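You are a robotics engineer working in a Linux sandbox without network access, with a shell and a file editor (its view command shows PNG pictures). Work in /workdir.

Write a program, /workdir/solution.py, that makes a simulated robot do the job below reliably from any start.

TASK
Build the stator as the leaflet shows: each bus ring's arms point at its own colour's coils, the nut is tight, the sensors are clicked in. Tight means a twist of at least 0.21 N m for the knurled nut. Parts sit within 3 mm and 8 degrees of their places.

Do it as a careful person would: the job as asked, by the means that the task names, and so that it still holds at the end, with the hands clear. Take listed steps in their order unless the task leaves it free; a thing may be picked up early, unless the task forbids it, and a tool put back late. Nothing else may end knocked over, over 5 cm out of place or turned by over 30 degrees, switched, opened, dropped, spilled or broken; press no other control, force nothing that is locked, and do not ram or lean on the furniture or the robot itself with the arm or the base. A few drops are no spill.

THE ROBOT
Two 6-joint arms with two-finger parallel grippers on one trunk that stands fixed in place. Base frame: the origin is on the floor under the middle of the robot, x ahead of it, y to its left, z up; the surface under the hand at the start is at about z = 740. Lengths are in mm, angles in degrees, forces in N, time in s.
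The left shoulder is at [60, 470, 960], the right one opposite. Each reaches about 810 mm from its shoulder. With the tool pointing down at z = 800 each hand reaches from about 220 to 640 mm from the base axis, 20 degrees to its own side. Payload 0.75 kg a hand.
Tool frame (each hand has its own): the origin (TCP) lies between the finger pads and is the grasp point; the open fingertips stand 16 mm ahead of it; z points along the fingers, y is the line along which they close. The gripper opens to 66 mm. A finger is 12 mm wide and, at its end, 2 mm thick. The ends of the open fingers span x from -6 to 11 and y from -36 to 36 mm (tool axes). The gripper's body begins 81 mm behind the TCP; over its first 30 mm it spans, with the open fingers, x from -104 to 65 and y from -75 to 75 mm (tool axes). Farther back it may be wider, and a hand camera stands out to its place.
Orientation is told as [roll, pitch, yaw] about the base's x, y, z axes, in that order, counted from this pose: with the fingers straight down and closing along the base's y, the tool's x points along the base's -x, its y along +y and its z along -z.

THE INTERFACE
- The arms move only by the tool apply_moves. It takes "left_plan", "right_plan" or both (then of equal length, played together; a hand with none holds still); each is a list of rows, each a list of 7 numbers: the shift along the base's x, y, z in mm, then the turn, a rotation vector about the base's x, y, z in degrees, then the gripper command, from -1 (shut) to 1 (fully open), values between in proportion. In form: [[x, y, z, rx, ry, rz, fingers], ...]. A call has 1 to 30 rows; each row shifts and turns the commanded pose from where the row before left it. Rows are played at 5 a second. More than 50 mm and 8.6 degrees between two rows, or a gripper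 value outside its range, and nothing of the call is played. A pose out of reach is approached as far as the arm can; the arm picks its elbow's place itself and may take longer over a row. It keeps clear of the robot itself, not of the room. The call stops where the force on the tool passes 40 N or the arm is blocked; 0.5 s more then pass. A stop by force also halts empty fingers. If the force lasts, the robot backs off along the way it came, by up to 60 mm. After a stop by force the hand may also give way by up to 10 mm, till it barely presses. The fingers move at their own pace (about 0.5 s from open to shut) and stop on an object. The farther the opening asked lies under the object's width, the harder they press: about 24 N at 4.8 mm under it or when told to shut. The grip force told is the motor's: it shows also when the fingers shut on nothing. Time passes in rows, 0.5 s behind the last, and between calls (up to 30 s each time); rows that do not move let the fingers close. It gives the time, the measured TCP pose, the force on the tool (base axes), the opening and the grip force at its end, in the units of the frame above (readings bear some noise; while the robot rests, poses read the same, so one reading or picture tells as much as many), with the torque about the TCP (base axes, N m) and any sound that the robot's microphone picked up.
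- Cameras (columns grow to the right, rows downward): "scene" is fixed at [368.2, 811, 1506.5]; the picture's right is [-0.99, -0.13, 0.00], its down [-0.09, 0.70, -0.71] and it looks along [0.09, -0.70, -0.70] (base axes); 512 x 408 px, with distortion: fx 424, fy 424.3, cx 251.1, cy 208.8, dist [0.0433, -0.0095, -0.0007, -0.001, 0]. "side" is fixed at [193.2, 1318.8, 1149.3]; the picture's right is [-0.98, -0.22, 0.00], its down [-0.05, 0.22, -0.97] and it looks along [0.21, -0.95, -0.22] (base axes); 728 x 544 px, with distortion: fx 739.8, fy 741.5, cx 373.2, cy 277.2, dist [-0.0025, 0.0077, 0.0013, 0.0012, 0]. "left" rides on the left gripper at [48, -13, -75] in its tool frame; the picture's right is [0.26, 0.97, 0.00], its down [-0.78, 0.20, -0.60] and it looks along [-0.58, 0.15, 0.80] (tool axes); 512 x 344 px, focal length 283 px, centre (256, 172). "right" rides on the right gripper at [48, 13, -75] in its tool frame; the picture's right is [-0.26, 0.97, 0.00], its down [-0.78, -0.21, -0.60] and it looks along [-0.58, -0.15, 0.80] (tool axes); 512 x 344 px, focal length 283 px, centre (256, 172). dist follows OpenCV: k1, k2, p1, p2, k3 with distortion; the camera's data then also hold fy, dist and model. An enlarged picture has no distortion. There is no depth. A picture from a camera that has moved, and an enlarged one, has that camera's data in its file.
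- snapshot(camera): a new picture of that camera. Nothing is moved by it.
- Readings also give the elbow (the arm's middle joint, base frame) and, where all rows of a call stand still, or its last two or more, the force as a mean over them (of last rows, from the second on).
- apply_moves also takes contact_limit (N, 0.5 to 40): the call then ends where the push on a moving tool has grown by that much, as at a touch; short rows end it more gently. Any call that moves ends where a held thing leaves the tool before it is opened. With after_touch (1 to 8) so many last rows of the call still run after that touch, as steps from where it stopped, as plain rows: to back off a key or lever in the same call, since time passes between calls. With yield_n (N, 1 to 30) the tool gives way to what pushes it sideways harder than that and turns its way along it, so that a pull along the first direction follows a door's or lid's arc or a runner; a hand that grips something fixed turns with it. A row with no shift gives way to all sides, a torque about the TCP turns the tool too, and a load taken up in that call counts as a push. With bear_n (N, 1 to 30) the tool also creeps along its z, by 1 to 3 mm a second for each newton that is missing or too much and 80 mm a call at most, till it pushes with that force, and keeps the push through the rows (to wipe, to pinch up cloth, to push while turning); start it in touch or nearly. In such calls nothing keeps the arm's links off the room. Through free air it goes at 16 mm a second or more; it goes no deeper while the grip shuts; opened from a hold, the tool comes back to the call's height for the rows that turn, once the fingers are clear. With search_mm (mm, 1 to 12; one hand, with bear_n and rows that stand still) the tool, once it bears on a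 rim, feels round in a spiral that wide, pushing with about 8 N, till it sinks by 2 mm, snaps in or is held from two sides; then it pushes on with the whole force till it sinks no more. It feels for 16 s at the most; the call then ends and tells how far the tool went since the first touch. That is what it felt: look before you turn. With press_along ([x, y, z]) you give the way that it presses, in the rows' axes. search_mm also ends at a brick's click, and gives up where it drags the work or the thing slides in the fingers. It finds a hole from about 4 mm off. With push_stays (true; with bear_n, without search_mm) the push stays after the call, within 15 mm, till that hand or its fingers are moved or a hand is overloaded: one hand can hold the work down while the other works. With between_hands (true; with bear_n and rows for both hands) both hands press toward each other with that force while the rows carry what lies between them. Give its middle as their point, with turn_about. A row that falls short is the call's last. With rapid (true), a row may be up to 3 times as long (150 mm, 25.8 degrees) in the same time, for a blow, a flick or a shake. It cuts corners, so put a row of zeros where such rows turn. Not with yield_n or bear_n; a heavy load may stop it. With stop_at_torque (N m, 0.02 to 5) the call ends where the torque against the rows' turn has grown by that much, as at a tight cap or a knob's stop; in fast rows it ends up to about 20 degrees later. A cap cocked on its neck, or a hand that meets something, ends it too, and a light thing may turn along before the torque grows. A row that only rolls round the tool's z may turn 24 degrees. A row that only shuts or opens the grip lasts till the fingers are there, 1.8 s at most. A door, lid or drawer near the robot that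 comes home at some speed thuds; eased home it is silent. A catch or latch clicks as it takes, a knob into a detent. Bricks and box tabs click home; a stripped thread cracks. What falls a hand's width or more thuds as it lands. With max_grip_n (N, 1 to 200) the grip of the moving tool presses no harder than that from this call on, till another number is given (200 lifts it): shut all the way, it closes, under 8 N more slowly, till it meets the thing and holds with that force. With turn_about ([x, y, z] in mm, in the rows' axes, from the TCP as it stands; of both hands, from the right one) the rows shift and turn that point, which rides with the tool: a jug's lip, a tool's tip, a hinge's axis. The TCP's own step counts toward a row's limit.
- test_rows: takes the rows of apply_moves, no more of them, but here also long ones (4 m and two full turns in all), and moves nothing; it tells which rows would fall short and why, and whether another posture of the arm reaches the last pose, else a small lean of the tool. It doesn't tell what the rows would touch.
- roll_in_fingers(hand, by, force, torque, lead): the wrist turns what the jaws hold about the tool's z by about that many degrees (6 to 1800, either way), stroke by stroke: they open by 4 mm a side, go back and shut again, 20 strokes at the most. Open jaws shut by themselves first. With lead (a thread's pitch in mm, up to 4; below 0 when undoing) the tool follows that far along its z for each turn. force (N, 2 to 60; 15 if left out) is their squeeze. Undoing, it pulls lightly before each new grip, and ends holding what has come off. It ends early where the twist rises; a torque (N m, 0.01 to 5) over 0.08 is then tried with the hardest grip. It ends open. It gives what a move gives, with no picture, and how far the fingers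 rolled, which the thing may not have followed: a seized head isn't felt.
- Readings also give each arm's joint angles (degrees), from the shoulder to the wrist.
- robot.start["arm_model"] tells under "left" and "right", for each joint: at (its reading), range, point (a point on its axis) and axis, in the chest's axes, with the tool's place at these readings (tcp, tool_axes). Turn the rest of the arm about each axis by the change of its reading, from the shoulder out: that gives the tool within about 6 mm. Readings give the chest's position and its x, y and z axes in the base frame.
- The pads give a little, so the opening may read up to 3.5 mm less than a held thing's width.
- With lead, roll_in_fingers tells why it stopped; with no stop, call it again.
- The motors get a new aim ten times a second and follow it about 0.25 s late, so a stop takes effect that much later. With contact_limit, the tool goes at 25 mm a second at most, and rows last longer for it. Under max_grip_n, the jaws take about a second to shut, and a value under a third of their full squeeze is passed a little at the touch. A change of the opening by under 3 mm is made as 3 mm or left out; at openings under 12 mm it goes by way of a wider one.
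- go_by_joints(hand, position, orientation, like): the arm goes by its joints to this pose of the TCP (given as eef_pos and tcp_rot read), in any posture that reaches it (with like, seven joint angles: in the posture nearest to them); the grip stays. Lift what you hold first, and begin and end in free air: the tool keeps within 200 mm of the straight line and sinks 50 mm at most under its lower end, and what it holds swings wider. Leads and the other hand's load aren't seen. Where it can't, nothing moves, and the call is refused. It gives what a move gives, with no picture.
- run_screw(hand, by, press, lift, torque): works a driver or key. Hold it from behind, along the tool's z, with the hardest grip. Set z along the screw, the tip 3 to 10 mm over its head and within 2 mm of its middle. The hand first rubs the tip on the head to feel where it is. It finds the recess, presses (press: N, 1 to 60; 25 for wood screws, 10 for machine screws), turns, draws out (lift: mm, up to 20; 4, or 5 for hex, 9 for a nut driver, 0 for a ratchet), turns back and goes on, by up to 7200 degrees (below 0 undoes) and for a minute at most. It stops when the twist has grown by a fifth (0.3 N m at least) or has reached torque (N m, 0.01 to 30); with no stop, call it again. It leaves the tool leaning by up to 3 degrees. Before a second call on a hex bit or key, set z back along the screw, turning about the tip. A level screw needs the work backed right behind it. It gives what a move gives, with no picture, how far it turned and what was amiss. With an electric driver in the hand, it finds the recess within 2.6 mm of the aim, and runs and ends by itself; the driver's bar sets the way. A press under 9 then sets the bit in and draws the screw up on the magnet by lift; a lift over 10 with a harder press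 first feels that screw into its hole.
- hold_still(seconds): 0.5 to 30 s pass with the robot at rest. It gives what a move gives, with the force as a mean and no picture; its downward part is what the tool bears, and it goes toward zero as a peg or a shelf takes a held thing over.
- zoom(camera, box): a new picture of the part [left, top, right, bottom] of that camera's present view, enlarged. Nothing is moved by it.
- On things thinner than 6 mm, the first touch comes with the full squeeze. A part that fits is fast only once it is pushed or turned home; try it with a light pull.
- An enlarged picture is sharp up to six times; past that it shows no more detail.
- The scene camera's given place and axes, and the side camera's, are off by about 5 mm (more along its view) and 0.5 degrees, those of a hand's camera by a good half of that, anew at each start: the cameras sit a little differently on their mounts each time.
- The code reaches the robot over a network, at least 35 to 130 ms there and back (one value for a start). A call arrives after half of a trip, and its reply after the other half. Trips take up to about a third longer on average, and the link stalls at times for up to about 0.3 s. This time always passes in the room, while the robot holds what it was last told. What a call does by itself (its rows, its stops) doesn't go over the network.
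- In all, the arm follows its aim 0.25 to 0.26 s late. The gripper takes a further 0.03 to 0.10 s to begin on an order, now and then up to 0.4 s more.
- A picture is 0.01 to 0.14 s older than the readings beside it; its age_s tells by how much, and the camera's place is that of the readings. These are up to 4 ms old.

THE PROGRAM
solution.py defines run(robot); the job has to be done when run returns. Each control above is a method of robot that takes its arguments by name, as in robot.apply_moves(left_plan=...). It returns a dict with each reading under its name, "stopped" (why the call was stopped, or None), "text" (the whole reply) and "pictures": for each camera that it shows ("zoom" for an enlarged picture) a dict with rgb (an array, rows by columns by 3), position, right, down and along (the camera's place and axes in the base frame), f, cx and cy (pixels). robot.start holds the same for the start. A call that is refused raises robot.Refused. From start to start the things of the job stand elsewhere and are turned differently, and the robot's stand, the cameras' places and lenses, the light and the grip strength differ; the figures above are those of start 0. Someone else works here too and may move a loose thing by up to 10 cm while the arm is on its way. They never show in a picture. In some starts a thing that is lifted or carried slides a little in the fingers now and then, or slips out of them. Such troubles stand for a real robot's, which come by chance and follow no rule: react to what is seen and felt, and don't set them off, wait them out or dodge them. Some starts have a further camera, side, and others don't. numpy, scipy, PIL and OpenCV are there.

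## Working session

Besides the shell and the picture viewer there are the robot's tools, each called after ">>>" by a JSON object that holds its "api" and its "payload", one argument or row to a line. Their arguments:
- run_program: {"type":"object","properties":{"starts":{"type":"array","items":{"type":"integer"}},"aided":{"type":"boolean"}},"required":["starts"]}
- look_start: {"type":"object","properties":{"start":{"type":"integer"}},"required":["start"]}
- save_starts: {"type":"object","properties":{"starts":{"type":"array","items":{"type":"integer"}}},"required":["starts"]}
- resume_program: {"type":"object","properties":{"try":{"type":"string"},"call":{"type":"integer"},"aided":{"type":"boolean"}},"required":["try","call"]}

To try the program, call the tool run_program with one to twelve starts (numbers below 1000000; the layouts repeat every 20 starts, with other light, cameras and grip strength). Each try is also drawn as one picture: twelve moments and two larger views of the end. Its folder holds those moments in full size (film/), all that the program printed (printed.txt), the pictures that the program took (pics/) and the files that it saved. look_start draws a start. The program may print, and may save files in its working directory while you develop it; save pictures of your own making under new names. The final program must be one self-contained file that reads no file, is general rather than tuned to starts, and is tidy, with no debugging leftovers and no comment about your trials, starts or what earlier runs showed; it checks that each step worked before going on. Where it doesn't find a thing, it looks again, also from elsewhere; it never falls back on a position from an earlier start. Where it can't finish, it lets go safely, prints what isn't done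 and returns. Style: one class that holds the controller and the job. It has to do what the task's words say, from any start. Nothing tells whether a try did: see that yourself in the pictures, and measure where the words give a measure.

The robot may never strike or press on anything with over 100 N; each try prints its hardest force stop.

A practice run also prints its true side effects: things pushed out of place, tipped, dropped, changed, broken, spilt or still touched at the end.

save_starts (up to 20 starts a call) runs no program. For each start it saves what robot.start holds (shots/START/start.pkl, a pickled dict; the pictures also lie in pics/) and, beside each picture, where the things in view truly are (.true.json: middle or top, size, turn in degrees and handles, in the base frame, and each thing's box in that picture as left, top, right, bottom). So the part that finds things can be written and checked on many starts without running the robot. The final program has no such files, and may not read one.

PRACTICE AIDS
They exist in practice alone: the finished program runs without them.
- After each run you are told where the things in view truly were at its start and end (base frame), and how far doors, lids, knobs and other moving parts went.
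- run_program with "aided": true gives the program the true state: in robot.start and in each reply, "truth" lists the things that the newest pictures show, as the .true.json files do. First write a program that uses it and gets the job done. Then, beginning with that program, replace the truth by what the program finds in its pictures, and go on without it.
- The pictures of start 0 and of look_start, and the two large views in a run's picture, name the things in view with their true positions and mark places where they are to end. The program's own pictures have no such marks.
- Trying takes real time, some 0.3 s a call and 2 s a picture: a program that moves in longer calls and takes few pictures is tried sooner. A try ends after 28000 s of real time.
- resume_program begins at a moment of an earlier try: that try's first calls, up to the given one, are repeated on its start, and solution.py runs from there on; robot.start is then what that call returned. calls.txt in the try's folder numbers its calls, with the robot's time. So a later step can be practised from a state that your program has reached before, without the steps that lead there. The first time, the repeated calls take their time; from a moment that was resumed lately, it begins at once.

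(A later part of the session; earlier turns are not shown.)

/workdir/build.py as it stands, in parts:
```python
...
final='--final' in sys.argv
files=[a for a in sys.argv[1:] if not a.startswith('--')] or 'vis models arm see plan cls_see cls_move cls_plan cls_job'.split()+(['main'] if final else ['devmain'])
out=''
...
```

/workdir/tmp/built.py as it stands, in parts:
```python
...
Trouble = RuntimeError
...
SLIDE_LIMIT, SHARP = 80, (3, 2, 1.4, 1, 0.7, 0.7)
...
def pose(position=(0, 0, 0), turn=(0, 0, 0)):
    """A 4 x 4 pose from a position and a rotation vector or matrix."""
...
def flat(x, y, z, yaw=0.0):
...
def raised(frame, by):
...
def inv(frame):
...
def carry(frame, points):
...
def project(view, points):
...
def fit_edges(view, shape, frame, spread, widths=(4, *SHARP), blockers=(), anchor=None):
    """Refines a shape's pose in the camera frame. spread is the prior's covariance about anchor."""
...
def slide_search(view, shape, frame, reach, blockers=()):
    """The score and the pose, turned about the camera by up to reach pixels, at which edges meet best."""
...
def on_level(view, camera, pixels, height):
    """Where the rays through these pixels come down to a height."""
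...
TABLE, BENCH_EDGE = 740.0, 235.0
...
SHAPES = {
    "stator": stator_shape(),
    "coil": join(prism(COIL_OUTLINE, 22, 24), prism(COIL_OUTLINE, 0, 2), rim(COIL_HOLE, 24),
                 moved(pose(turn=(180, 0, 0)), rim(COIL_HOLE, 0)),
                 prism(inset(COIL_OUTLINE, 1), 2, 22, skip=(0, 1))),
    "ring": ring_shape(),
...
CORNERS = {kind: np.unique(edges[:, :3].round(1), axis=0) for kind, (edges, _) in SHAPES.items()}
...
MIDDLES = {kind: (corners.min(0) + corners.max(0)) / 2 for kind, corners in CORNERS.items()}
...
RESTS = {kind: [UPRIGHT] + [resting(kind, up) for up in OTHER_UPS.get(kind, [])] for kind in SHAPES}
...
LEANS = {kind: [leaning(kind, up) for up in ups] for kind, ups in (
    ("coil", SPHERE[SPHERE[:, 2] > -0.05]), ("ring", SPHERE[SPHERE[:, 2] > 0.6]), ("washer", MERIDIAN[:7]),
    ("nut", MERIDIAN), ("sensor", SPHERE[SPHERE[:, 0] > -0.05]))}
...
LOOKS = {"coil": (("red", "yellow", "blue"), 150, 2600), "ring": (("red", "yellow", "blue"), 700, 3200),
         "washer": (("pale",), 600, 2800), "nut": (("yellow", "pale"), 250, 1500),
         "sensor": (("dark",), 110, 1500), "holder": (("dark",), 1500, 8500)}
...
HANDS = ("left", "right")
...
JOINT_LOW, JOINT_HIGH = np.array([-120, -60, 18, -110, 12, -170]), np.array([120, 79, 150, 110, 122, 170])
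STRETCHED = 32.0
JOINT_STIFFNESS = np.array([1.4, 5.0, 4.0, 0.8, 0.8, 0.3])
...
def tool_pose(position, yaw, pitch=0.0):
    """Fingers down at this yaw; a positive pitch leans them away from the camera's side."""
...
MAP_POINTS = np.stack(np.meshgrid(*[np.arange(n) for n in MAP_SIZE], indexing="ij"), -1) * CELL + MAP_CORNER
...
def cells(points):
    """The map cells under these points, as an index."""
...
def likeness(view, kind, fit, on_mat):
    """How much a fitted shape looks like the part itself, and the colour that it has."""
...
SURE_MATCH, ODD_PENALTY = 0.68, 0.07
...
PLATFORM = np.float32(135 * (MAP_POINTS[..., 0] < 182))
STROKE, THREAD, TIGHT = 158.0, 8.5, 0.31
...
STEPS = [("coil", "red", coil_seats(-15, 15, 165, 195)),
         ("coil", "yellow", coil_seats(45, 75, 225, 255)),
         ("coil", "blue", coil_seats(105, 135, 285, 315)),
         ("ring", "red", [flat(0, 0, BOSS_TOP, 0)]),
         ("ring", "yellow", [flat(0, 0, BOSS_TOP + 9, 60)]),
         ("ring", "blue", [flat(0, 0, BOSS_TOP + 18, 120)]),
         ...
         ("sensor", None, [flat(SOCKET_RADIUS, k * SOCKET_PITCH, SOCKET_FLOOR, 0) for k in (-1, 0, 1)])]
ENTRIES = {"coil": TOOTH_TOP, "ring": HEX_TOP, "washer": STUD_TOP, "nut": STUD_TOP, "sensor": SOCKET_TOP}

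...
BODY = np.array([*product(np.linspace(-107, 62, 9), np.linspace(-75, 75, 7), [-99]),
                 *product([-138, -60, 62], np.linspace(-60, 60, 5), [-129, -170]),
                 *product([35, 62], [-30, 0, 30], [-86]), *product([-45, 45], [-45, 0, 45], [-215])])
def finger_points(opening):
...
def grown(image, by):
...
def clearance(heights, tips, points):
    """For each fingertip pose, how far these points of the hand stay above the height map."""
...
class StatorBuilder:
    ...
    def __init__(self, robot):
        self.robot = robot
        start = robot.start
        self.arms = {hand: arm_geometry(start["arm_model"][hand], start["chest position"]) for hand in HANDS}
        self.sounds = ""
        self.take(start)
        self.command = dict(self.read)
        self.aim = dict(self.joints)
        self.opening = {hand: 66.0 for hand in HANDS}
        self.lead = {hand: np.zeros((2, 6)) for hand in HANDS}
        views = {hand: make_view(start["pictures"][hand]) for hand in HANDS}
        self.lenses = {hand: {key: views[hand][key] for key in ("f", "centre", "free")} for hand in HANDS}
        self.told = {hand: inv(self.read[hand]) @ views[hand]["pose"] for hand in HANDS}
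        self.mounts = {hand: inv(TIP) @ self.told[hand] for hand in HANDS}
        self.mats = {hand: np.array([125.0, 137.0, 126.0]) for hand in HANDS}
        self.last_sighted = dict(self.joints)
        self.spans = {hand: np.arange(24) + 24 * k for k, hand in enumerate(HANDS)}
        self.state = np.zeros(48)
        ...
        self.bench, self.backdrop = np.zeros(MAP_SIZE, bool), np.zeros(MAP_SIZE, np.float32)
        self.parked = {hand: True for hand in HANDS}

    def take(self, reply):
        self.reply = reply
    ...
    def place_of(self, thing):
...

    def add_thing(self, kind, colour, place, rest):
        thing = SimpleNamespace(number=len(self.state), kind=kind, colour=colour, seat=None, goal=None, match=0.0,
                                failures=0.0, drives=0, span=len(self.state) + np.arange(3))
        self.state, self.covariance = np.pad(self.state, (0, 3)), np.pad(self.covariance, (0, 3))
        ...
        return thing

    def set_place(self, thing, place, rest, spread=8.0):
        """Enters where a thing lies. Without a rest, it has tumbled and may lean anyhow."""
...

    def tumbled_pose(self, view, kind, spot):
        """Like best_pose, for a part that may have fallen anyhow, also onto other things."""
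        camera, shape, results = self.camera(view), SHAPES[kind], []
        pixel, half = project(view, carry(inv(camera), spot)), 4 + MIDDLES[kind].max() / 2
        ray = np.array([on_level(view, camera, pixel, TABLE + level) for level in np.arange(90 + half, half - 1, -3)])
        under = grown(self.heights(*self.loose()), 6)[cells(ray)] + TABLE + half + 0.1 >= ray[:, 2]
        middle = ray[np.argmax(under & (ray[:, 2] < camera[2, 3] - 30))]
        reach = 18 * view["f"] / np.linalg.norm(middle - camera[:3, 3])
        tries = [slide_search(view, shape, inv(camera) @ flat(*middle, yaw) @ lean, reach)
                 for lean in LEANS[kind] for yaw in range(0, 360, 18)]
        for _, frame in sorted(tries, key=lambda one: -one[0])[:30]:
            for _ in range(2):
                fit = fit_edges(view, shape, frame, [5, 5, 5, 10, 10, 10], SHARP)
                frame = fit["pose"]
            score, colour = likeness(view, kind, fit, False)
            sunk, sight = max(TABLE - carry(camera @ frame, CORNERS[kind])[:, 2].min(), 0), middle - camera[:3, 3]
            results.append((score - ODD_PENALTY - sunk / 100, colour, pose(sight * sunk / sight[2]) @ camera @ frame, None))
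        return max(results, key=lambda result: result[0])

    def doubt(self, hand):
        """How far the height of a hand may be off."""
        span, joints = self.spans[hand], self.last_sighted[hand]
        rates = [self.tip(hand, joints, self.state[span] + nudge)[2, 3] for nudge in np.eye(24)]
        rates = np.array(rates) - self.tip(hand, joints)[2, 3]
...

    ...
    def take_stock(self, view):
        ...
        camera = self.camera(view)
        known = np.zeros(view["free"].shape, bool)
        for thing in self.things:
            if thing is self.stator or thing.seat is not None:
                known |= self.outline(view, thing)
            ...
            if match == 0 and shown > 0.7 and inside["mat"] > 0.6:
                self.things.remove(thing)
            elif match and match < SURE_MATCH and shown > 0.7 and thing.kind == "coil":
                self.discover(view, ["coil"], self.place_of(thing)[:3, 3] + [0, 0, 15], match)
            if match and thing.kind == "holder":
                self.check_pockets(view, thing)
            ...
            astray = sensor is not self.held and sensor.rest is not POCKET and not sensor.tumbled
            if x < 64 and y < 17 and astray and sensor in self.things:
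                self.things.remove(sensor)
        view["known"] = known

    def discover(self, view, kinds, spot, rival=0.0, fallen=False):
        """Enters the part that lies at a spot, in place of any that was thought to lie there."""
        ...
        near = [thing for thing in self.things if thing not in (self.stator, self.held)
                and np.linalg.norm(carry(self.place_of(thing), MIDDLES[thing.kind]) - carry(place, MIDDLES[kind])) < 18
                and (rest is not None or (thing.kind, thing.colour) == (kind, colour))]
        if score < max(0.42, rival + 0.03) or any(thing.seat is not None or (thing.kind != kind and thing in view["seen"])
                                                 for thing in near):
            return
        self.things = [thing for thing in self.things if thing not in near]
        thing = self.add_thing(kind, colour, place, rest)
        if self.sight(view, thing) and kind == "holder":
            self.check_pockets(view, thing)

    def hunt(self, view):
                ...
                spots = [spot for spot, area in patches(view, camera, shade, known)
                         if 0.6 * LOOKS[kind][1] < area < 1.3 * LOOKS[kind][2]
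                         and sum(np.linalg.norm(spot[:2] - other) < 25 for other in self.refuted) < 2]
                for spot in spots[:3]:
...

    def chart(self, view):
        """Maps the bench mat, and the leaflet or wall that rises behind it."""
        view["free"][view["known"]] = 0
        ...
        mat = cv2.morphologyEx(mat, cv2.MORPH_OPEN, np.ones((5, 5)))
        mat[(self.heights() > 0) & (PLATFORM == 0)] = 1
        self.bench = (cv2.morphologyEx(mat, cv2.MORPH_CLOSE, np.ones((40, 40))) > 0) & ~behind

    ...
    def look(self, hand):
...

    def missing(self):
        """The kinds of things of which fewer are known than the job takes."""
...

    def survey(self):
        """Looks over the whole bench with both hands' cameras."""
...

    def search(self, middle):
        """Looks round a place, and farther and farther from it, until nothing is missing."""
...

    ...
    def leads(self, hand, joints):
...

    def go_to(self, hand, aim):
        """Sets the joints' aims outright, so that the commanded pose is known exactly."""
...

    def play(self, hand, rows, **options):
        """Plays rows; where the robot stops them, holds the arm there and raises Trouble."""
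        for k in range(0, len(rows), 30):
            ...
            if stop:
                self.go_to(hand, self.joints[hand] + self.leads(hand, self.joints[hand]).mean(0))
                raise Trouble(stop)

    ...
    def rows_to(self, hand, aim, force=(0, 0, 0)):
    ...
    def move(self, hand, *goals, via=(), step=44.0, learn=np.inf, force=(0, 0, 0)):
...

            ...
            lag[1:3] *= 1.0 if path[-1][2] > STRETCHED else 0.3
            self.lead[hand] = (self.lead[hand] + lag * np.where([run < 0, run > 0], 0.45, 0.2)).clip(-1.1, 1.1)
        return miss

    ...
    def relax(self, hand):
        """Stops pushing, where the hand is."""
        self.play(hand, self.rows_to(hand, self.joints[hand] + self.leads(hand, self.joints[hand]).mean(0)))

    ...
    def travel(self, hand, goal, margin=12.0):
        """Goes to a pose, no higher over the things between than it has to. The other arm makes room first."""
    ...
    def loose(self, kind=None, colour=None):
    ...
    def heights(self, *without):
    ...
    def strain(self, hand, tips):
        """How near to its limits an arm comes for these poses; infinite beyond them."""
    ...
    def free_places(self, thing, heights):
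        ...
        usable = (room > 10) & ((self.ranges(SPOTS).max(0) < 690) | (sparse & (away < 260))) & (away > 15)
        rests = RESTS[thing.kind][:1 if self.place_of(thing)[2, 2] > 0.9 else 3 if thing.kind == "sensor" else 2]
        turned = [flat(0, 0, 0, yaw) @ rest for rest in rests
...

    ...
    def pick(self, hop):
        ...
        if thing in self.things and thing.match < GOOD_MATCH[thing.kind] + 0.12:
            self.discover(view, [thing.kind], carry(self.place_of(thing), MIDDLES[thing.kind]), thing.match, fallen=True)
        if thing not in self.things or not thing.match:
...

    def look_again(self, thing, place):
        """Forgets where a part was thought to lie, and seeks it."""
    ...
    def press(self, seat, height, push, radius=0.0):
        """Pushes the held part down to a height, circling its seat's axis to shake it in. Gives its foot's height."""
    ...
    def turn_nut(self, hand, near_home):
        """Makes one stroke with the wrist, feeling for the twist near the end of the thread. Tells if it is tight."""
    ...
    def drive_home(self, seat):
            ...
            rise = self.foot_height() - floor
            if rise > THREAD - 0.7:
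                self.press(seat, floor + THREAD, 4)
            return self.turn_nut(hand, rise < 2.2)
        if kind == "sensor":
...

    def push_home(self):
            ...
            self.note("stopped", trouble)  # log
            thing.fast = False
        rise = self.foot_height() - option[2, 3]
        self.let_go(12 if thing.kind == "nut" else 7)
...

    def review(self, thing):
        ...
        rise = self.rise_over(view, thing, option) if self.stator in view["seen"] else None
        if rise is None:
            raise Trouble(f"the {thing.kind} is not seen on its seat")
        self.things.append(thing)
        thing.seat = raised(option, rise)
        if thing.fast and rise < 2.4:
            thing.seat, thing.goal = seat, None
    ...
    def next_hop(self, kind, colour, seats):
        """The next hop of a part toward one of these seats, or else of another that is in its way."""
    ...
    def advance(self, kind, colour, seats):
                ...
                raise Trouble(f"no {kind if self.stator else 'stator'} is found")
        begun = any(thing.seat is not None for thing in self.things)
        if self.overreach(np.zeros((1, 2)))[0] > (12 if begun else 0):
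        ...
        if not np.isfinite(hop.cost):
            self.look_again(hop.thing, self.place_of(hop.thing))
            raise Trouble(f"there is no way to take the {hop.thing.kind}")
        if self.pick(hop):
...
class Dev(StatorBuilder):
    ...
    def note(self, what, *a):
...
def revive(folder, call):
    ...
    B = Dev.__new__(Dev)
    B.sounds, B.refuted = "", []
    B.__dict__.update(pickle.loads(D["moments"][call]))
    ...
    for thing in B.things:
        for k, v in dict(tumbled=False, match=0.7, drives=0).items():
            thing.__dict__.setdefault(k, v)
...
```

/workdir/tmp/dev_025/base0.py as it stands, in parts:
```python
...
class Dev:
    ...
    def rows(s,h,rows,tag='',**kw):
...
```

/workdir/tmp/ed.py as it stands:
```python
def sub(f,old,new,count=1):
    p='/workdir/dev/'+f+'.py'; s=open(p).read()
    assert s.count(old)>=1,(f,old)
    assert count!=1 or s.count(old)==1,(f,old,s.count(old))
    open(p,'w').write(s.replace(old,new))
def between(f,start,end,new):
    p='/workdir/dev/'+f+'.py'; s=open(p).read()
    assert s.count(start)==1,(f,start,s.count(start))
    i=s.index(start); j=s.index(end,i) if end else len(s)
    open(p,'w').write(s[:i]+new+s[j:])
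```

```bash
cd /workdir/tmp && cat > h1.py <<'E'
from ed import *
sub('models','"nut": (("yellow", "pale"), 250, 1500)','"nut": (("yellow",), 250, 1500)')
sub('cls_move','''        """Plays rows; where the robot stops them, holds the arm there and raises Trouble."""''','''        """Plays rows. A stop resets the commanded poses of both hands, so they are set anew before Trouble is raised."""''')
sub('cls_move','''                self.go_to(hand, self.joints[hand] + self.leads(hand, self.joints[hand]).mean(0))
                raise''','''                for each in (hand, HANDS[hand == "left"]):
                    self.go_to(each, self.holding_aim(each))
                raise''')
sub('cls_move','''    def go_to(self''','''    def holding_aim(self, hand):
        """The aims that keep the joints where they are."""
        return self.joints[hand] + self.leads(hand, self.joints[hand]).mean(0)

    def go_to(self''')
sub('cls_move','''self.rows_to(hand, self.joints[hand] + self.leads(hand, self.joints[hand]).mean(0)))''','''self.rows_to(hand, self.holding_aim(hand)))''')
sub('cls_move','''.clip(-1.1, 1.1)''','''.clip(-LEAD_LIMIT, LEAD_LIMIT)''')
sub('arm','''STRETCHED = 32.0''','''STRETCHED, LEAD_LIMIT = 32.0, np.array([0.3, 1.1, 1.0, 0.5, 0.9, 0.6])''')
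sub('cls_plan','''[:1 if self.place_of(thing)[2, 2] > 0.9 else 3 if thing.kind == "sensor" else 2]''','''[:1 if self.place_of(thing)[2, 2] > 0.9 else 3]''')
sub('cls_see','''if x < 64 and y < 17 and astray''','''if x < 50 and y < 17 and astray''')
# duplicates of a moved part
sub('cls_see','''        known = np.zeros(view["free"].shape, bool)
        for thing in self.things:
            if thing is self.stator or thing.seat is not None:''','''        known, unmatched = np.zeros(view["free"].shape, bool), []
        for thing in self.things:
            if thing is self.stator or thing.seat is not None:''')
sub('cls_see','''                self.things.remove(thing)
            elif match and match < SURE_MATCH''','''                self.things.remove(thing)
            elif match == 0:
                unmatched.append(thing)
            elif match and match < SURE_MATCH''')
sub('cls_see','''        view["known"] = known
''','''        for thing in unmatched:
            if thing in self.things and self.surplus(thing.kind, thing.colour) > 0:
                self.things.remove(thing)
        view["known"] = known
''')
between('cls_see','    def missing(self)','    def survey','''    def surplus(self, kind, colour):
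        """How many more things of a kind are known than the job takes."""
        return sum((thing.kind, thing.colour) == (kind, colour) for thing in self.things) - NEEDED.get((kind, colour), 1)

    def missing(self):
        return [sort for sort in NEEDED if self.surplus(*sort) < 0]

''')
sub('plan','''ENTRIES = {''','''NEEDED = {("stator", None): 1} | {(kind, colour): len(seats) for kind, colour, seats in STEPS}
ENTRIES = {''')
# tumbled pose touches something
between('cls_see','    def tumbled_pose','    def doubt','''    def tumbled_pose(self, view, kind, spot):
        """Like best_pose, for a part that may have fallen anyhow, also onto other things."""
        camera, shape, results = self.camera(view), SHAPES[kind], []
        pixel, half = project(view, carry(inv(camera), spot)), 4 + MIDDLES[kind].max() / 2
        ray = np.array([on_level(view, camera, pixel, TABLE + level) for level in np.arange(90 + half, half - 1, -3)])
        itself = [thing for thing in self.loose() if np.linalg.norm(self.middle_of(thing) - ray, axis=1).min() < 20]
        support = grown(self.heights(*itself), 6)
        under = support[cells(ray)] + TABLE + half + 0.1 >= ray[:, 2]
        middle = ray[np.argmax(under & (ray[:, 2] < camera[2, 3] - 30))]
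        reach, sight = 18 * view["f"] / np.linalg.norm(middle - camera[:3, 3]), middle - camera[:3, 3]
        tries = [slide_search(view, shape, inv(camera) @ flat(*middle, yaw) @ lean, reach)
                 for lean in LEANS[kind] for yaw in range(0, 360, 18)]
        for _, frame in sorted(tries, key=lambda one: -one[0])[:30]:
            for _ in range(2):
                fit = fit_edges(view, shape, frame, [5, 5, 5, 10, 10, 10], SHARP)
                frame = fit["pose"]
            (score, colour), place = likeness(view, kind, fit, False), camera @ frame
            sunk = max(TABLE - carry(place, CORNERS[kind])[:, 2].min(), 0)
            rise = sunk - max(clearance(support, place[None], CORNERS[kind])[0], 0)
            results.append((score - ODD_PENALTY - abs(rise) / 100, colour, pose(sight * rise / sight[2]) @ place, None))
        return max(results, key=lambda result: result[0])

''')
sub('cls_see','''    def add_thing(''','''    def middle_of(self, thing):
        return carry(self.place_of(thing), MIDDLES[thing.kind])

    def add_thing(''')
sub('cls_see','''np.linalg.norm(carry(self.place_of(thing), MIDDLES[thing.kind]) - carry(place, MIDDLES[kind])) < 18''','''np.linalg.norm(self.middle_of(thing) - carry(place, MIDDLES[kind])) < 18''')
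sub('cls_job','''carry(self.place_of(thing), MIDDLES[thing.kind]), thing.match''','''self.middle_of(thing), thing.match''')
sub('cls_see','''failures=0.0, drives=0, span''','''doubtful=False, failures=0.0, drives=0, span''')
sub('cls_see','''        if score < max(0.42, rival + 0.03) or any(thing.seat is not None or (thing.kind != kind and thing in view["seen"])
                                                 for thing in near):
            return
''','''        doubtful = fallen and score < SURE_MATCH and np.linalg.norm((place - self.camera(view))[:3, 3]) > 220
        taken = any(thing.seat is not None or (thing.kind != kind and thing in view["seen"]) for thing in near)
        if taken or score < max(0.3 if doubtful else 0.42, rival + 0.03):
            return
''')
sub('cls_see','''        thing = self.add_thing(kind, colour, place, rest)
        if self.sight''','''        thing = self.add_thing(kind, colour, place, rest)
        thing.doubtful = doubtful
        if self.sight''')
sub('cls_see','''                         if 0.6 * LOOKS[kind][1] < area < 1.3 * LOOKS[kind][2]
''','''                         if 0.6 * LOOKS[kind][1] < area < 1.3 * LOOKS[kind][2] and self.backdrop[cells(spot)] < 40
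''')
sub('cls_see','''        mat[(self.heights() > 0) & (PLATFORM == 0)] = 1
''','''        astray = (grown(mat, 40) == 0) | (self.backdrop > 40)
        if self.stator:
            astray &= np.linalg.norm(MAP_POINTS - self.place_of(self.stator)[:2, 3], axis=2) > 135
        for thing in self.loose():
            if thing is not self.held and thing.match < SURE_MATCH and astray[cells(self.middle_of(thing))]:
                self.things.remove(thing)
        mat[(self.heights() > 0) & (PLATFORM == 0)] = 1
''')
sub('cls_see','''        """Maps the bench mat, and the leaflet or wall that rises behind it."""''','''        """Maps the bench mat and the leaflet or wall that rises behind it. What seemed a part off the mat is none."""''')
sub('cls_see','''    def search(self, middle):''','''    def inspect(self, thing):
        """Looks at a part anew from close by, each time from another side."""
        middle, points = self.middle_of(thing), np.vstack([BODY, finger_points(66)])
        tips = np.array([tool_pose(middle, yaw, pitch) @ pose((0, 0, -60))
                         for yaw in range(0, 360, 30) for pitch in range(-30, 46, 15)])
        costs = np.array([self.strain(hand, tips) for hand in HANDS]) + self.chance.random((2, len(tips))) + tips[:, 2, 2]
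        costs[:, clearance(grown(self.heights(), 14), tips, points) < 12] = np.inf
        side, best = np.unravel_index(np.argmin(costs), costs.shape)
        self.refuted.append(middle[:2])
        if np.isfinite(costs.min()):
            self.opening[HANDS[side]] = 66.0
            self.travel(HANDS[side], tips[best])
        self.things.remove(thing)
        if np.isfinite(costs.min()):
            self.discover(self.look(HANDS[side]), [thing.kind], middle, fallen=True)

    def search(self, middle):''')
sub('cls_see','''        self.parked = {hand: True for hand in HANDS}
''','''        self.parked = {hand: True for hand in HANDS}
        self.chance = np.random.default_rng(0)
''')
sub('cls_job','''        begun = any(''','''        for thing in self.loose(kind, colour):
            if thing.doubtful:
                return self.inspect(thing)
        begun = any(''')
sub('cls_job','''            self.look_again(hop.thing, self.place_of(hop.thing))
            raise''','''            self.inspect(hop.thing)
            raise''')
# the nut
sub('cls_job','''            if rise > THREAD - 0.7:
                self.press(seat, floor + THREAD, 4)
            return self.turn_nut(hand, rise < 2.2)''','''            for push, radius in ((4, 0), (5, 1.5), (7, 2.5)) if rise > THREAD - 0.7 else ():
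                if self.press(seat, floor + THREAD, push, radius) < floor + THREAD + 2:
                    break
            return self.turn_nut(hand, rise < 2.8 or self.held.drives > 0)''')
sub('cls_job','''            thing.fast = False
        rise =''','''            thing.fast, thing.drives = False, thing.drives + 1
        rise =''')
sub('cls_job','''        if rise is None:
            raise''','''        if rise is None:
            self.discover(view, [thing.kind], carry(self.place_of(self.stator) @ option, MIDDLES[thing.kind]), fallen=True)
            raise''')
sub('cls_job','''if thing.fast and rise < 2.4:''','''if thing.fast and rise < (3.2 if thing.kind == "nut" else 2.4):''')
sub('devmain','''    B.sounds, B.refuted = "", []''','''    B.sounds, B.refuted, B.chance = "", [], np.random.default_rng(0)''')
sub('devmain','''dict(tumbled=False, match=0.7, drives=0)''','''dict(tumbled=False, match=0.7, drives=0, doubtful=False)''')
E
python3 h1.py && cd .. && python3 build.py --tmp && cat > tmp/g3.py <<'E'
from mapv import *
import time
B=revive('025_start26',563)
for k in range(6):
    t0=time.time(); h=B.next_hop('nut',None,STEPS[7][2]); B.note('hop',h); print(time.time()-t0)
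    if h.place is None: break
    t=h.thing; rest=max(RESTS['nut'],key=lambda r:r[2,:3]@h.place[2,:3]); B.set_place(t,h.place,rest)
E
sed -i 's/^B=revive(.025_start26.,563)/&; B.reply={"clock":0}/' tmp/g3.py; python3 tmp/g3.py
```

```text
   0.0 HOP nut#24 [293. -26. 754.] left cost 6.29 grasp 159 32 46 tilt 0 -> (array([320., -20., 754.]), 'up -1.0')
7.501918315887451
   0.0 HOP nut#24 [320. -20. 754.] right cost 5.28 grasp 240 32 46 tilt 40 -> (array([ 376., -154.,  756.]), 'up 0.0')
6.193047523498535
   0.0 HOP nut#24 [ 376. -154.  756.] right cost 3.17 grasp 75 32 46 tilt 50 -> (array([280., -80., 740.]), 'up 1.0')
8.270304918289185
   0.0 HOP nut#24 [280. -80. 740.] left cost 0.59 grasp 16 32 46 tilt 0 -> ('seat', array([ 0.,  0., 78.]))
0.24422430992126465
```

```bash
cd /workdir/tmp && cat > h2.py <<'E'
from ed import *
between('cls_see','        self.refuted.append(middle[:2])\n        if np','    def search','''        self.things.remove(thing)
        self.refuted.append(middle[:2])
        if np.isfinite(costs.min()):
            self.opening[HANDS[side]] = 66.0
            self.travel(HANDS[side], tips[best], 25.0)
            self.discover(self.look(HANDS[side]), [thing.kind], middle, fallen=True)

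''')
sub('cls_see','for other in self.refuted) < 2]','for other in self.refuted) < 3]')
E
python3 h2.py; cd ..; grep " call" runs/025_start33/out.txt | awk '$1>840 && $1<990'; python3 build.py --resume=025_start26:563
```

```text
 857.2 call 560
 887.2 call 578
 985.5 call 611
```

>>> {"api": "resume_program", "payload": {
  "try": "025_start26",
  "call": 563
}}

```text
start 26: the program ran to its end; ended at 1363 s after 294 calls; force stops 0; side effects: none; picture: runs/026_start26/film.png
truly, at the start (base frame, mm): stator back iron middle [463.0, 36.0, 789.0], turned -88.0 degrees; red coil middle [477.0, 222.0, 752.0], turned -94.0 degrees; red coil middle [482.0, -182.0, 752.0], turned 93.0 degrees; yellow coil middle [310.0, 143.0, 752.0], turned -88.0 degrees; yellow coil middle [305.0, -89.0, 752.0], turned 71.0 degrees; blue coil middle [456.0, 415.0, 752.0], turned -76.0 degrees; blue coil middle [419.0, -371.0, 752.0], turned 92.0 degrees; red coil middle [318.0, 249.0, 752.0], turned 48.0 degrees; red coil middle [490.0, -272.0, 752.0], turned -120.0 degrees; yellow coil middle [516.0, 300.0, 752.0], turned 114.0 degrees; yellow coil middle [358.0, -160.0, 752.0], turned -89.0 degrees; blue coil middle [315.0, 349.0, 752.0], turned -92.0 degrees; blue coil middle [474.0, -107.0, 752.0], turned -27.0 degrees; red bus ring middle [617.0, 374.0, 744.0], turned 117.0 degrees; yellow bus ring middle [675.0, 485.0, 744.0], turned 111.0 degrees; blue bus ring middle [600.0, 182.0, 744.0], turned -101.0 degrees
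truly, at the end (base frame, mm): stator back iron middle [391.0, 110.0, 789.0], turned -83.0 degrees; red coil middle [345.0, 121.0, 766.0], turned 82.0 degrees; red coil middle [349.0, 89.0, 766.0], turned 112.0 degrees; yellow coil middle [400.0, 49.0, 766.0], turned 172.0 degrees; yellow coil middle [417.0, 175.0, 766.0], turned -8.0 degrees; blue coil middle [432.0, 53.0, 766.0], turned -157.0 degrees; blue coil middle [358.0, 150.0, 766.0], turned 52.0 degrees; red coil middle [472.0, 104.0, 766.0], turned -98.0 degrees; red coil middle [467.0, 136.0, 766.0], turned -67.0 degrees; yellow coil middle [447.0, 162.0, 766.0], turned -38.0 degrees; yellow coil middle [369.0, 63.0, 766.0], turned 142.0 degrees; blue coil middle [459.0, 74.0, 766.0], turned -128.0 degrees; blue coil middle [384.0, 171.0, 766.0], turned 22.0 degrees; red bus ring middle [409.0, 112.0, 787.0], turned -84.0 degrees; yellow bus ring middle [408.0, 112.0, 796.0], turned -26.0 degrees; blue bus ring middle [408.0, 112.0, 805.0], turned 33.0 degrees
The stator is built.
END seated 20 pics 127 cpu 85
```

```bash
cd /workdir && grep -v "twist\| call\|stator#\|press" runs/026_start26/out.txt | cut -c1-170 | head -40; python3 build.py --resume=025_start33:578
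```

```text
 845.1 HOP nut#24 [293. -26. 754.] left cost 6.29 grasp 159 32 46 tilt 0 -> (array([320., -20., 754.]), 'up -1.0')
 856.1     sight 93 nut#24 0.58 108 [ 0.1  1.3  0.3  0.5  0.2 -5.3] 5
 856.1   view 93 left tip [293.3 -33.1 785.9] seen 2 missing []
 862.0     shut left nut#24 32 30.6 [-0.9  0.4 -0.7 -0.2  0.3 -0.2]
 869.8     grip 94 nut#24 0.51 117 [ 0.6 -0.3 -2.2  3.  -3.1 -0.1]
 869.8   view 94 left tip [321.7 -16.5 763.7] seen 1 missing []
 872.6     down nut#24 1 [-1.5 -1.2  2.9 -0.3 -0.2  0.1]
 875.5 HOP nut#24 [319. -22. 754.] right cost 5.26 grasp 240 32 46 tilt 40 -> (array([ 376., -154.,  756.]), 'up 0.0')
 889.3     sight 95 nut#24 0.76 108 [-0.4 -1.5  1.9  0.1 -0.2 -0.5] 9
 889.3   view 95 right tip [342.9 -35.4 781. ] seen 2 missing []
 894.3     shut right nut#24 32 30.6 [-0.4 -1.3  0.9  0.4 -0.1 -0.3]
 899.0     grip 96 nut#24 0.60 82 [-0.7  0.4  0.4  0.2 -0.6 -0.2]
 899.0   view 96 right tip [ 379.3 -160.3  778.2] seen 3 missing []
 902.6     down nut#24 1 [-1.1  0.5 -0.6 -0.1  0.3 -0.2]
 903.6     down nut#24 5 [-0.8  0.6  3.3 -0.2  0.1  0.2]
 906.9 HOP nut#24 [ 376. -153.  756.] right cost 3.14 grasp 75 32 46 tilt 50 -> (array([280., -80., 740.]), 'up 1.0')
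 924.5     sight 97 nut#24 0.76 93 [-0.4  0.5 -1.1 -2.1 -0.   0. ] 2
 924.5   view 97 right tip [ 393.5 -190.2  777.9] seen 2 missing []
 928.9     shut right nut#24 32 30.6 [-0.3  0.5 -0.9  0.1  0.  -0.4]
 934.9     grip 98 nut#24 0.56 58 [-2.4 -0.4 -4.   0.9  6.1  0.6]
 934.9   view 98 right tip [276.2 -81.6 771.8] seen 1 missing []
 937.6     down nut#24 1 [ 2.  -1.3 -0.3 -0.6 -0.7 -0.2]
 940.8 HOP nut#24 [282. -82. 740.] left cost 0.88 grasp 16 32 46 tilt 0 -> ('seat', array([ 0.,  0., 78.]))
 948.3     sight 99 nut#24 0.67 93 [ 0.9  0.4  0.2 -0.   0.  -0.3] 0
 948.3   view 99 left tip [281.8 -84.8 787.7] seen 2 missing []
 952.5     shut left nut#24 32 30.6 [ 0.7 -1.1  0.2  0.1  0.5 -0.4]
 958.3     grip 100 nut#24 0.64 94 [ 0.2 -0.3  2.1 -3.5  0.1 -0.4]
 958.3   view 100 left tip [396.9 111.9 855.4] seen 2 missing []
 959.8     aligned nut#24 [-0.  -0.7 -0.3  0.1 -0.1 -0.4]
 972.6   view 101 left tip [402.  104.4 868.6] seen 1 missing [('nut', None)]
 972.6     seated 101 nut#24 0.69 92 [-0.2  0.2  8.  -0.6 -0.1  0. ] 0.87
 977.2     shut left nut#24 32 30.6 [0.4 0.6 1.5 0.1 0.3 0.1]
 993.1   view 102 left tip [401.4 104.2 867.5] seen 1 missing [('nut', None)]
 993.1     seated 102 nut#24 0.71 94 [-0.1  0.1  6.9 -0.5 -0.   0. ] 0.88
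 998.0     shut left nut#24 32 30.6 [-0.6  0.5 -0.2 -0.2 -0.3 -0.1]
1013.3   view 103 left tip [400.7 106.  867.6] seen 1 missing [('nut', None)]
1013.3     seated 103 nut#24 0.71 94 [-0.1  0.3  6.  -0.4 -0.  -0. ] 0.88
1018.4     shut left nut#24 32 30.6 [-0.   0.7  0.6 -0.1 -0.   0.1]
1033.8   view 104 left tip [400.2 105.9 865.8] seen 1 missing [('nut', None)]
1033.8     seated 104 nut#24 0.69 94 [-0.1  0.3  5.2 -0.3 -0.1  0. ] 0.86
```

>>> {"api": "resume_program", "payload": {
  "try": "025_start33",
  "call": 578
}}

```text
start 33: the program ran to its end; ended at 1172 s after 138 calls; force stops 0; side effects: none; picture: runs/027_start33/film.png
truly, at the start (base frame, mm): stator back iron middle [465.0, 241.0, 789.0], turned -88.0 degrees; red coil middle [467.0, 380.0, 752.0], turned -167.0 degrees; red coil middle [502.0, 7.0, 752.0], turned -19.0 degrees; yellow coil middle [395.0, 387.0, 752.0], turned 0.0 degrees; yellow coil middle [418.0, 3.0, 752.0], turned -56.0 degrees; blue coil middle [448.0, 594.0, 752.0], turned 30.0 degrees; blue coil middle [313.0, 3.0, 752.0], turned 113.0 degrees; red coil middle [374.0, 461.0, 752.0], turned 144.0 degrees; red coil middle [487.0, -64.0, 752.0], turned -90.0 degrees; yellow coil middle [481.0, 474.0, 752.0], turned -159.0 degrees; yellow coil middle [339.0, 79.0, 752.0], turned -126.0 degrees; blue coil middle [325.0, 572.0, 752.0], turned 67.0 degrees; blue coil middle [460.0, 99.0, 752.0], turned -129.0 degrees; red bus ring middle [577.0, 509.0, 744.0], turned -39.0 degrees; yellow bus ring middle [586.0, 688.0, 744.0], turned 167.0 degrees; blue bus ring middle [585.0, 385.0, 744.0], turned -88.0 degrees
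truly, at the end (base frame, mm): stator back iron middle [464.0, 241.0, 789.0], turned -88.0 degrees; red coil middle [421.0, 256.0, 766.0], turned 77.0 degrees; red coil middle [544.0, 227.0, 766.0], turned -103.0 degrees; yellow coil middle [497.0, 303.0, 766.0], turned -14.0 degrees; yellow coil middle [467.0, 180.0, 766.0], turned 167.0 degrees; blue coil middle [528.0, 197.0, 766.0], turned -133.0 degrees; blue coil middle [465.0, 302.0, 766.0], turned 16.0 degrees; red coil middle [421.0, 223.0, 766.0], turned 107.0 degrees; red coil middle [543.0, 260.0, 766.0], turned -73.0 degrees; yellow coil middle [439.0, 195.0, 766.0], turned 137.0 degrees; yellow coil middle [526.0, 287.0, 766.0], turned -43.0 degrees; blue coil middle [437.0, 285.0, 766.0], turned 47.0 degrees; blue coil middle [500.0, 181.0, 766.0], turned -163.0 degrees; red bus ring middle [483.0, 241.0, 787.0], turned 90.0 degrees; yellow bus ring middle [483.0, 241.0, 796.0], turned -31.0 degrees; blue bus ring middle [482.0, 241.0, 805.0], turned -152.0 degrees
The stator is built.
END seated 20 pics 115 cpu 82
```

```bash
cd /workdir && grep -v "twist\| call\|stator#\|press\|pocket" runs/027_start33/out.txt | cut -c1-170 | head -50; python3 build.py --resume=025_start37:621
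```

```text
 891.4     discover 91 [608. 131.] sensor None 0.00 sensor None -0.07 tumbled [626. 157. 756.] up [ 0.9 -0.5 -0.2]
 891.4   view 91 left tip [284.3 338.9 936.2] seen 1 missing [('sensor', None)]
 895.9     discover 92 [238. 182.] sensor dark 0.09 sensor dark 0.26 tumbled [212. 197. 751.] up [ 1.  -0.2 -0.1]
 895.9   view 92 left tip [300.2 230.5 940.4] seen 1 missing [('sensor', None)]
 900.4   view 93 left tip [309.  400.5 936.8] seen 1 missing [('sensor', None)]
 903.4     discover 94 [578. -51.] sensor dark 0.43 sensor dark 0.30 tumbled [550. -45. 771.] up [-0.2  0.7 -0.7]
 903.4     discover 94 [644. 222.] sensor None 0.00 sensor None -0.07 tumbled [617. 221. 747.] up [ 1.  -0.3  0. ]
 903.4   view 94 left tip [304.4  47.3 939.7] seen 4 missing [('sensor', None)]
 909.1   view 95 left tip [388.  383.3 942.3] seen 1 missing [('sensor', None)]
 912.1     discover 96 [505. 846.] sensor dark 0.19 sensor dark 0.37 tumbled [496. 846. 748.] up [0.8 0.6 0.2]
 912.1   view 96 left tip [478.2 470.9 938.9] seen 0 missing []
 922.6     sight 97 holder#8 0.71 321 [ 1.1  0.2  1.1 -0.1 -0.   0. ] 2
 922.6   view 97 right tip [534.9 -51.4 797.2] seen 1 missing [('sensor', None)]
 922.6     discover 97 [565. -55.] sensor dark 0.49 sensor dark 0.43 tumbled [578. -54. 746.] up [1.  0.  0.1]
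 922.6     sight 97 sensor#23 0.67 83 [-0.5  0.   0.1 -0.  -0.5 -0.2] 2
 933.9   view 98 left tip [505.8 829.3 809.3] seen 0 missing [('sensor', None)]
 933.9     discover 98 [512. 843.] sensor dark -0.09 sensor dark 0.14 tumbled [542. 839. 768.] up [ 0.6  0.6 -0.6]
 933.9 HOP sensor#23 [578. -54. 745.] right cost 9.81 grasp 580 37 45 tilt 30 -> (array([517.,  -0., 745.]), 'up 0.0')
 953.0     sight 99 holder#8 0.69 276 [ 0.5  0.7  1.5 -0.5 -0.3 -0.1] 5
 953.0     sight 99 sensor#23 0.74 92 [-1.6 -0.5  1.   0.3 -0.5 -1.7] 17
 953.0     discover 99 [ 543. -181.] sensor dark 0.44
 953.0   view 99 right tip [553.1 -77.7 786.7] seen 3 missing []
 957.5     shut right sensor#23 37 35.3 [-0.5 -0.  -0.   0.2  0.1 -0.2]
 960.3     grip 100 sensor#23 0.80 85 [-5.6  2.6  0.8 -0.1 -0.7 -1.8]
 960.3   view 100 right tip [495.5   0.7 771.1] seen 1 missing []
 962.8     down sensor#23 1 [ 0.3 -0.1  2.4 -0.2 -0.1  0. ]
 970.4     discover 101 [238. -24.] sensor dark 0.08 sensor dark 0.11 tumbled [242.  -5. 762.] up [-0.2  0.9 -0.4]
 970.4     discover 101 [497.   3.] sensor dark 0.69
 970.4     discover 101 [ 551. -182.] sensor dark 0.31
 970.4   view 101 right tip [306.1 -45.1 939.9] seen 3 missing []
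 970.4 HOP sensor#25 [517.   1. 745.] left cost 1.99 grasp 52 15.8 29.8 tilt 30 -> (array([460.,  60., 740.]), 'up 1.0')
 993.0     sight 102 sensor#25 0.61 88 [ 1.1 -0.8 -1.   0.3 -1.1  0.1] 7
 993.0   view 102 left tip [468.4  -1.7 782.4] seen 1 missing []
 998.0     shut left sensor#25 15.8 14.7 [ 3.3  2.8 -3.3 -0.5 -0.  -0.1]
1004.8     grip 103 sensor#25 0.74 68 [-1.3 -0.1 -1.1 -0.5  0.2  1.7]
1004.8   view 103 left tip [454.   58.7 786.7] seen 2 missing []
1007.4     down sensor#25 1 [-0.9 -1.6  0.4 -0.7 -0.1 -0.2]
1010.3 HOP sensor#25 [459.  57. 740.] left cost 0.00 grasp 5 15.8 29.8 tilt 0 -> ('seat', array([112.,   0.,  13.]))
1014.4   view 104 left tip [462.6  55.9 813.3] seen 2 missing []
1019.0     shut left sensor#25 15.8 14.7 [ 0.8 -0.1  1.9  0.  -0.   0. ]
1025.7     grip 105 sensor#25 0.51 53 [-2.5 -0.5  1.2 -0.6  3.2  1.8]
1025.7   view 105 left tip [363.5 239.1 794.4] seen 2 missing []
1027.8     aligned sensor#25 [-0.3  0.5 -0.9  0.2  0.1  0.1]
1039.4     grip 106 sensor#25 0.49 53 [ 4.   0.6 -1.3  0.4 -5.   0.3]
1039.4   view 106 left tip [364.2 236.1 791.9] seen 2 missing []
1042.4     aligned sensor#25 [ 0.4 -0.3  0.1  0.  -0.   0.1]
1049.9   EXTRA {'heard': 'snap'}
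1053.1   view 107 left tip [368.4 234.8 809.5] seen 1 missing [('sensor', None)]
1053.1     seated 107 sensor#25 0.58 59 [ 0.1  0.1  0.5  0.2  0.3 -1.1] 0.75
1053.1 HOP sensor#24 [ 532. -179.  747.] right cost 4.59 grasp 269 33.9 47.9 tilt 2 -> (array([ 480., -163.,  747.]), 'up 0.0')
```

>>> {"api": "resume_program", "payload": {
  "try": "025_start37",
  "call": 621
}}

```text
start 37: the program ran to its end; ended at 1183 s after 105 calls; force stops 0; side effects: none; picture: runs/028_start37/film.png
truly, at the start (base frame, mm): stator back iron middle [462.0, 235.0, 789.0], turned -93.0 degrees; red coil middle [443.0, 404.0, 752.0], turned -72.0 degrees; red coil middle [457.0, 0.0, 752.0], turned 76.0 degrees; yellow coil middle [301.0, 374.0, 752.0], turned 133.0 degrees; yellow coil middle [303.0, -4.0, 752.0], turned -79.0 degrees; blue coil middle [464.0, 671.0, 752.0], turned 146.0 degrees; blue coil middle [433.0, -170.0, 752.0], turned 56.0 degrees; red coil middle [324.0, 487.0, 752.0], turned -139.0 degrees; red coil middle [433.0, -71.0, 752.0], turned -116.0 degrees; yellow coil middle [474.0, 498.0, 752.0], turned 80.0 degrees; yellow coil middle [386.0, 62.0, 752.0], turned -109.0 degrees; blue coil middle [435.0, 565.0, 752.0], turned -6.0 degrees; blue coil middle [511.0, 69.0, 752.0], turned 106.0 degrees; red bus ring middle [584.0, 489.0, 744.0], turned 65.0 degrees; yellow bus ring middle [610.0, 623.0, 744.0], turned 134.0 degrees; blue bus ring middle [595.0, 385.0, 744.0], turned 93.0 degrees
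truly, at the end (base frame, mm): stator back iron middle [462.0, 235.0, 789.0], turned -93.0 degrees; red coil middle [420.0, 254.0, 766.0], turned 72.0 degrees; red coil middle [540.0, 215.0, 766.0], turned -108.0 degrees; yellow coil middle [433.0, 192.0, 766.0], turned 132.0 degrees; yellow coil middle [499.0, 294.0, 766.0], turned -18.0 degrees; blue coil middle [523.0, 187.0, 766.0], turned -138.0 degrees; blue coil middle [437.0, 281.0, 766.0], turned 42.0 degrees; red coil middle [418.0, 220.0, 766.0], turned 102.0 degrees; red coil middle [542.0, 247.0, 766.0], turned -78.0 degrees; yellow coil middle [460.0, 174.0, 766.0], turned 162.0 degrees; yellow coil middle [527.0, 277.0, 766.0], turned -47.0 degrees; blue coil middle [493.0, 172.0, 766.0], turned -168.0 degrees; blue coil middle [467.0, 296.0, 766.0], turned 12.0 degrees; red bus ring middle [480.0, 234.0, 787.0], turned 85.0 degrees; yellow bus ring middle [480.0, 234.0, 796.0], turned -35.0 degrees; blue bus ring middle [480.0, 234.0, 805.0], turned 23.0 degrees
The stator is built.
END seated 20 pics 111 cpu 67
```

```bash
cd /workdir/tmp && cat > h3.py <<'E'
from ed import *
sub('cls_see','''        astray = (grown(mat, 40) == 0) | (self.backdrop > 40)
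''','''        astray = np.pad((grown(mat, 40) == 0)[1:-1, 1:-1], 1, constant_values=True) | (self.backdrop > 40)
''')
E
python3 h3.py; cd ..; python3 build.py; python3 build.py --tmp; cp -r dev tmp/dev_029
```

```text
(no output)
```

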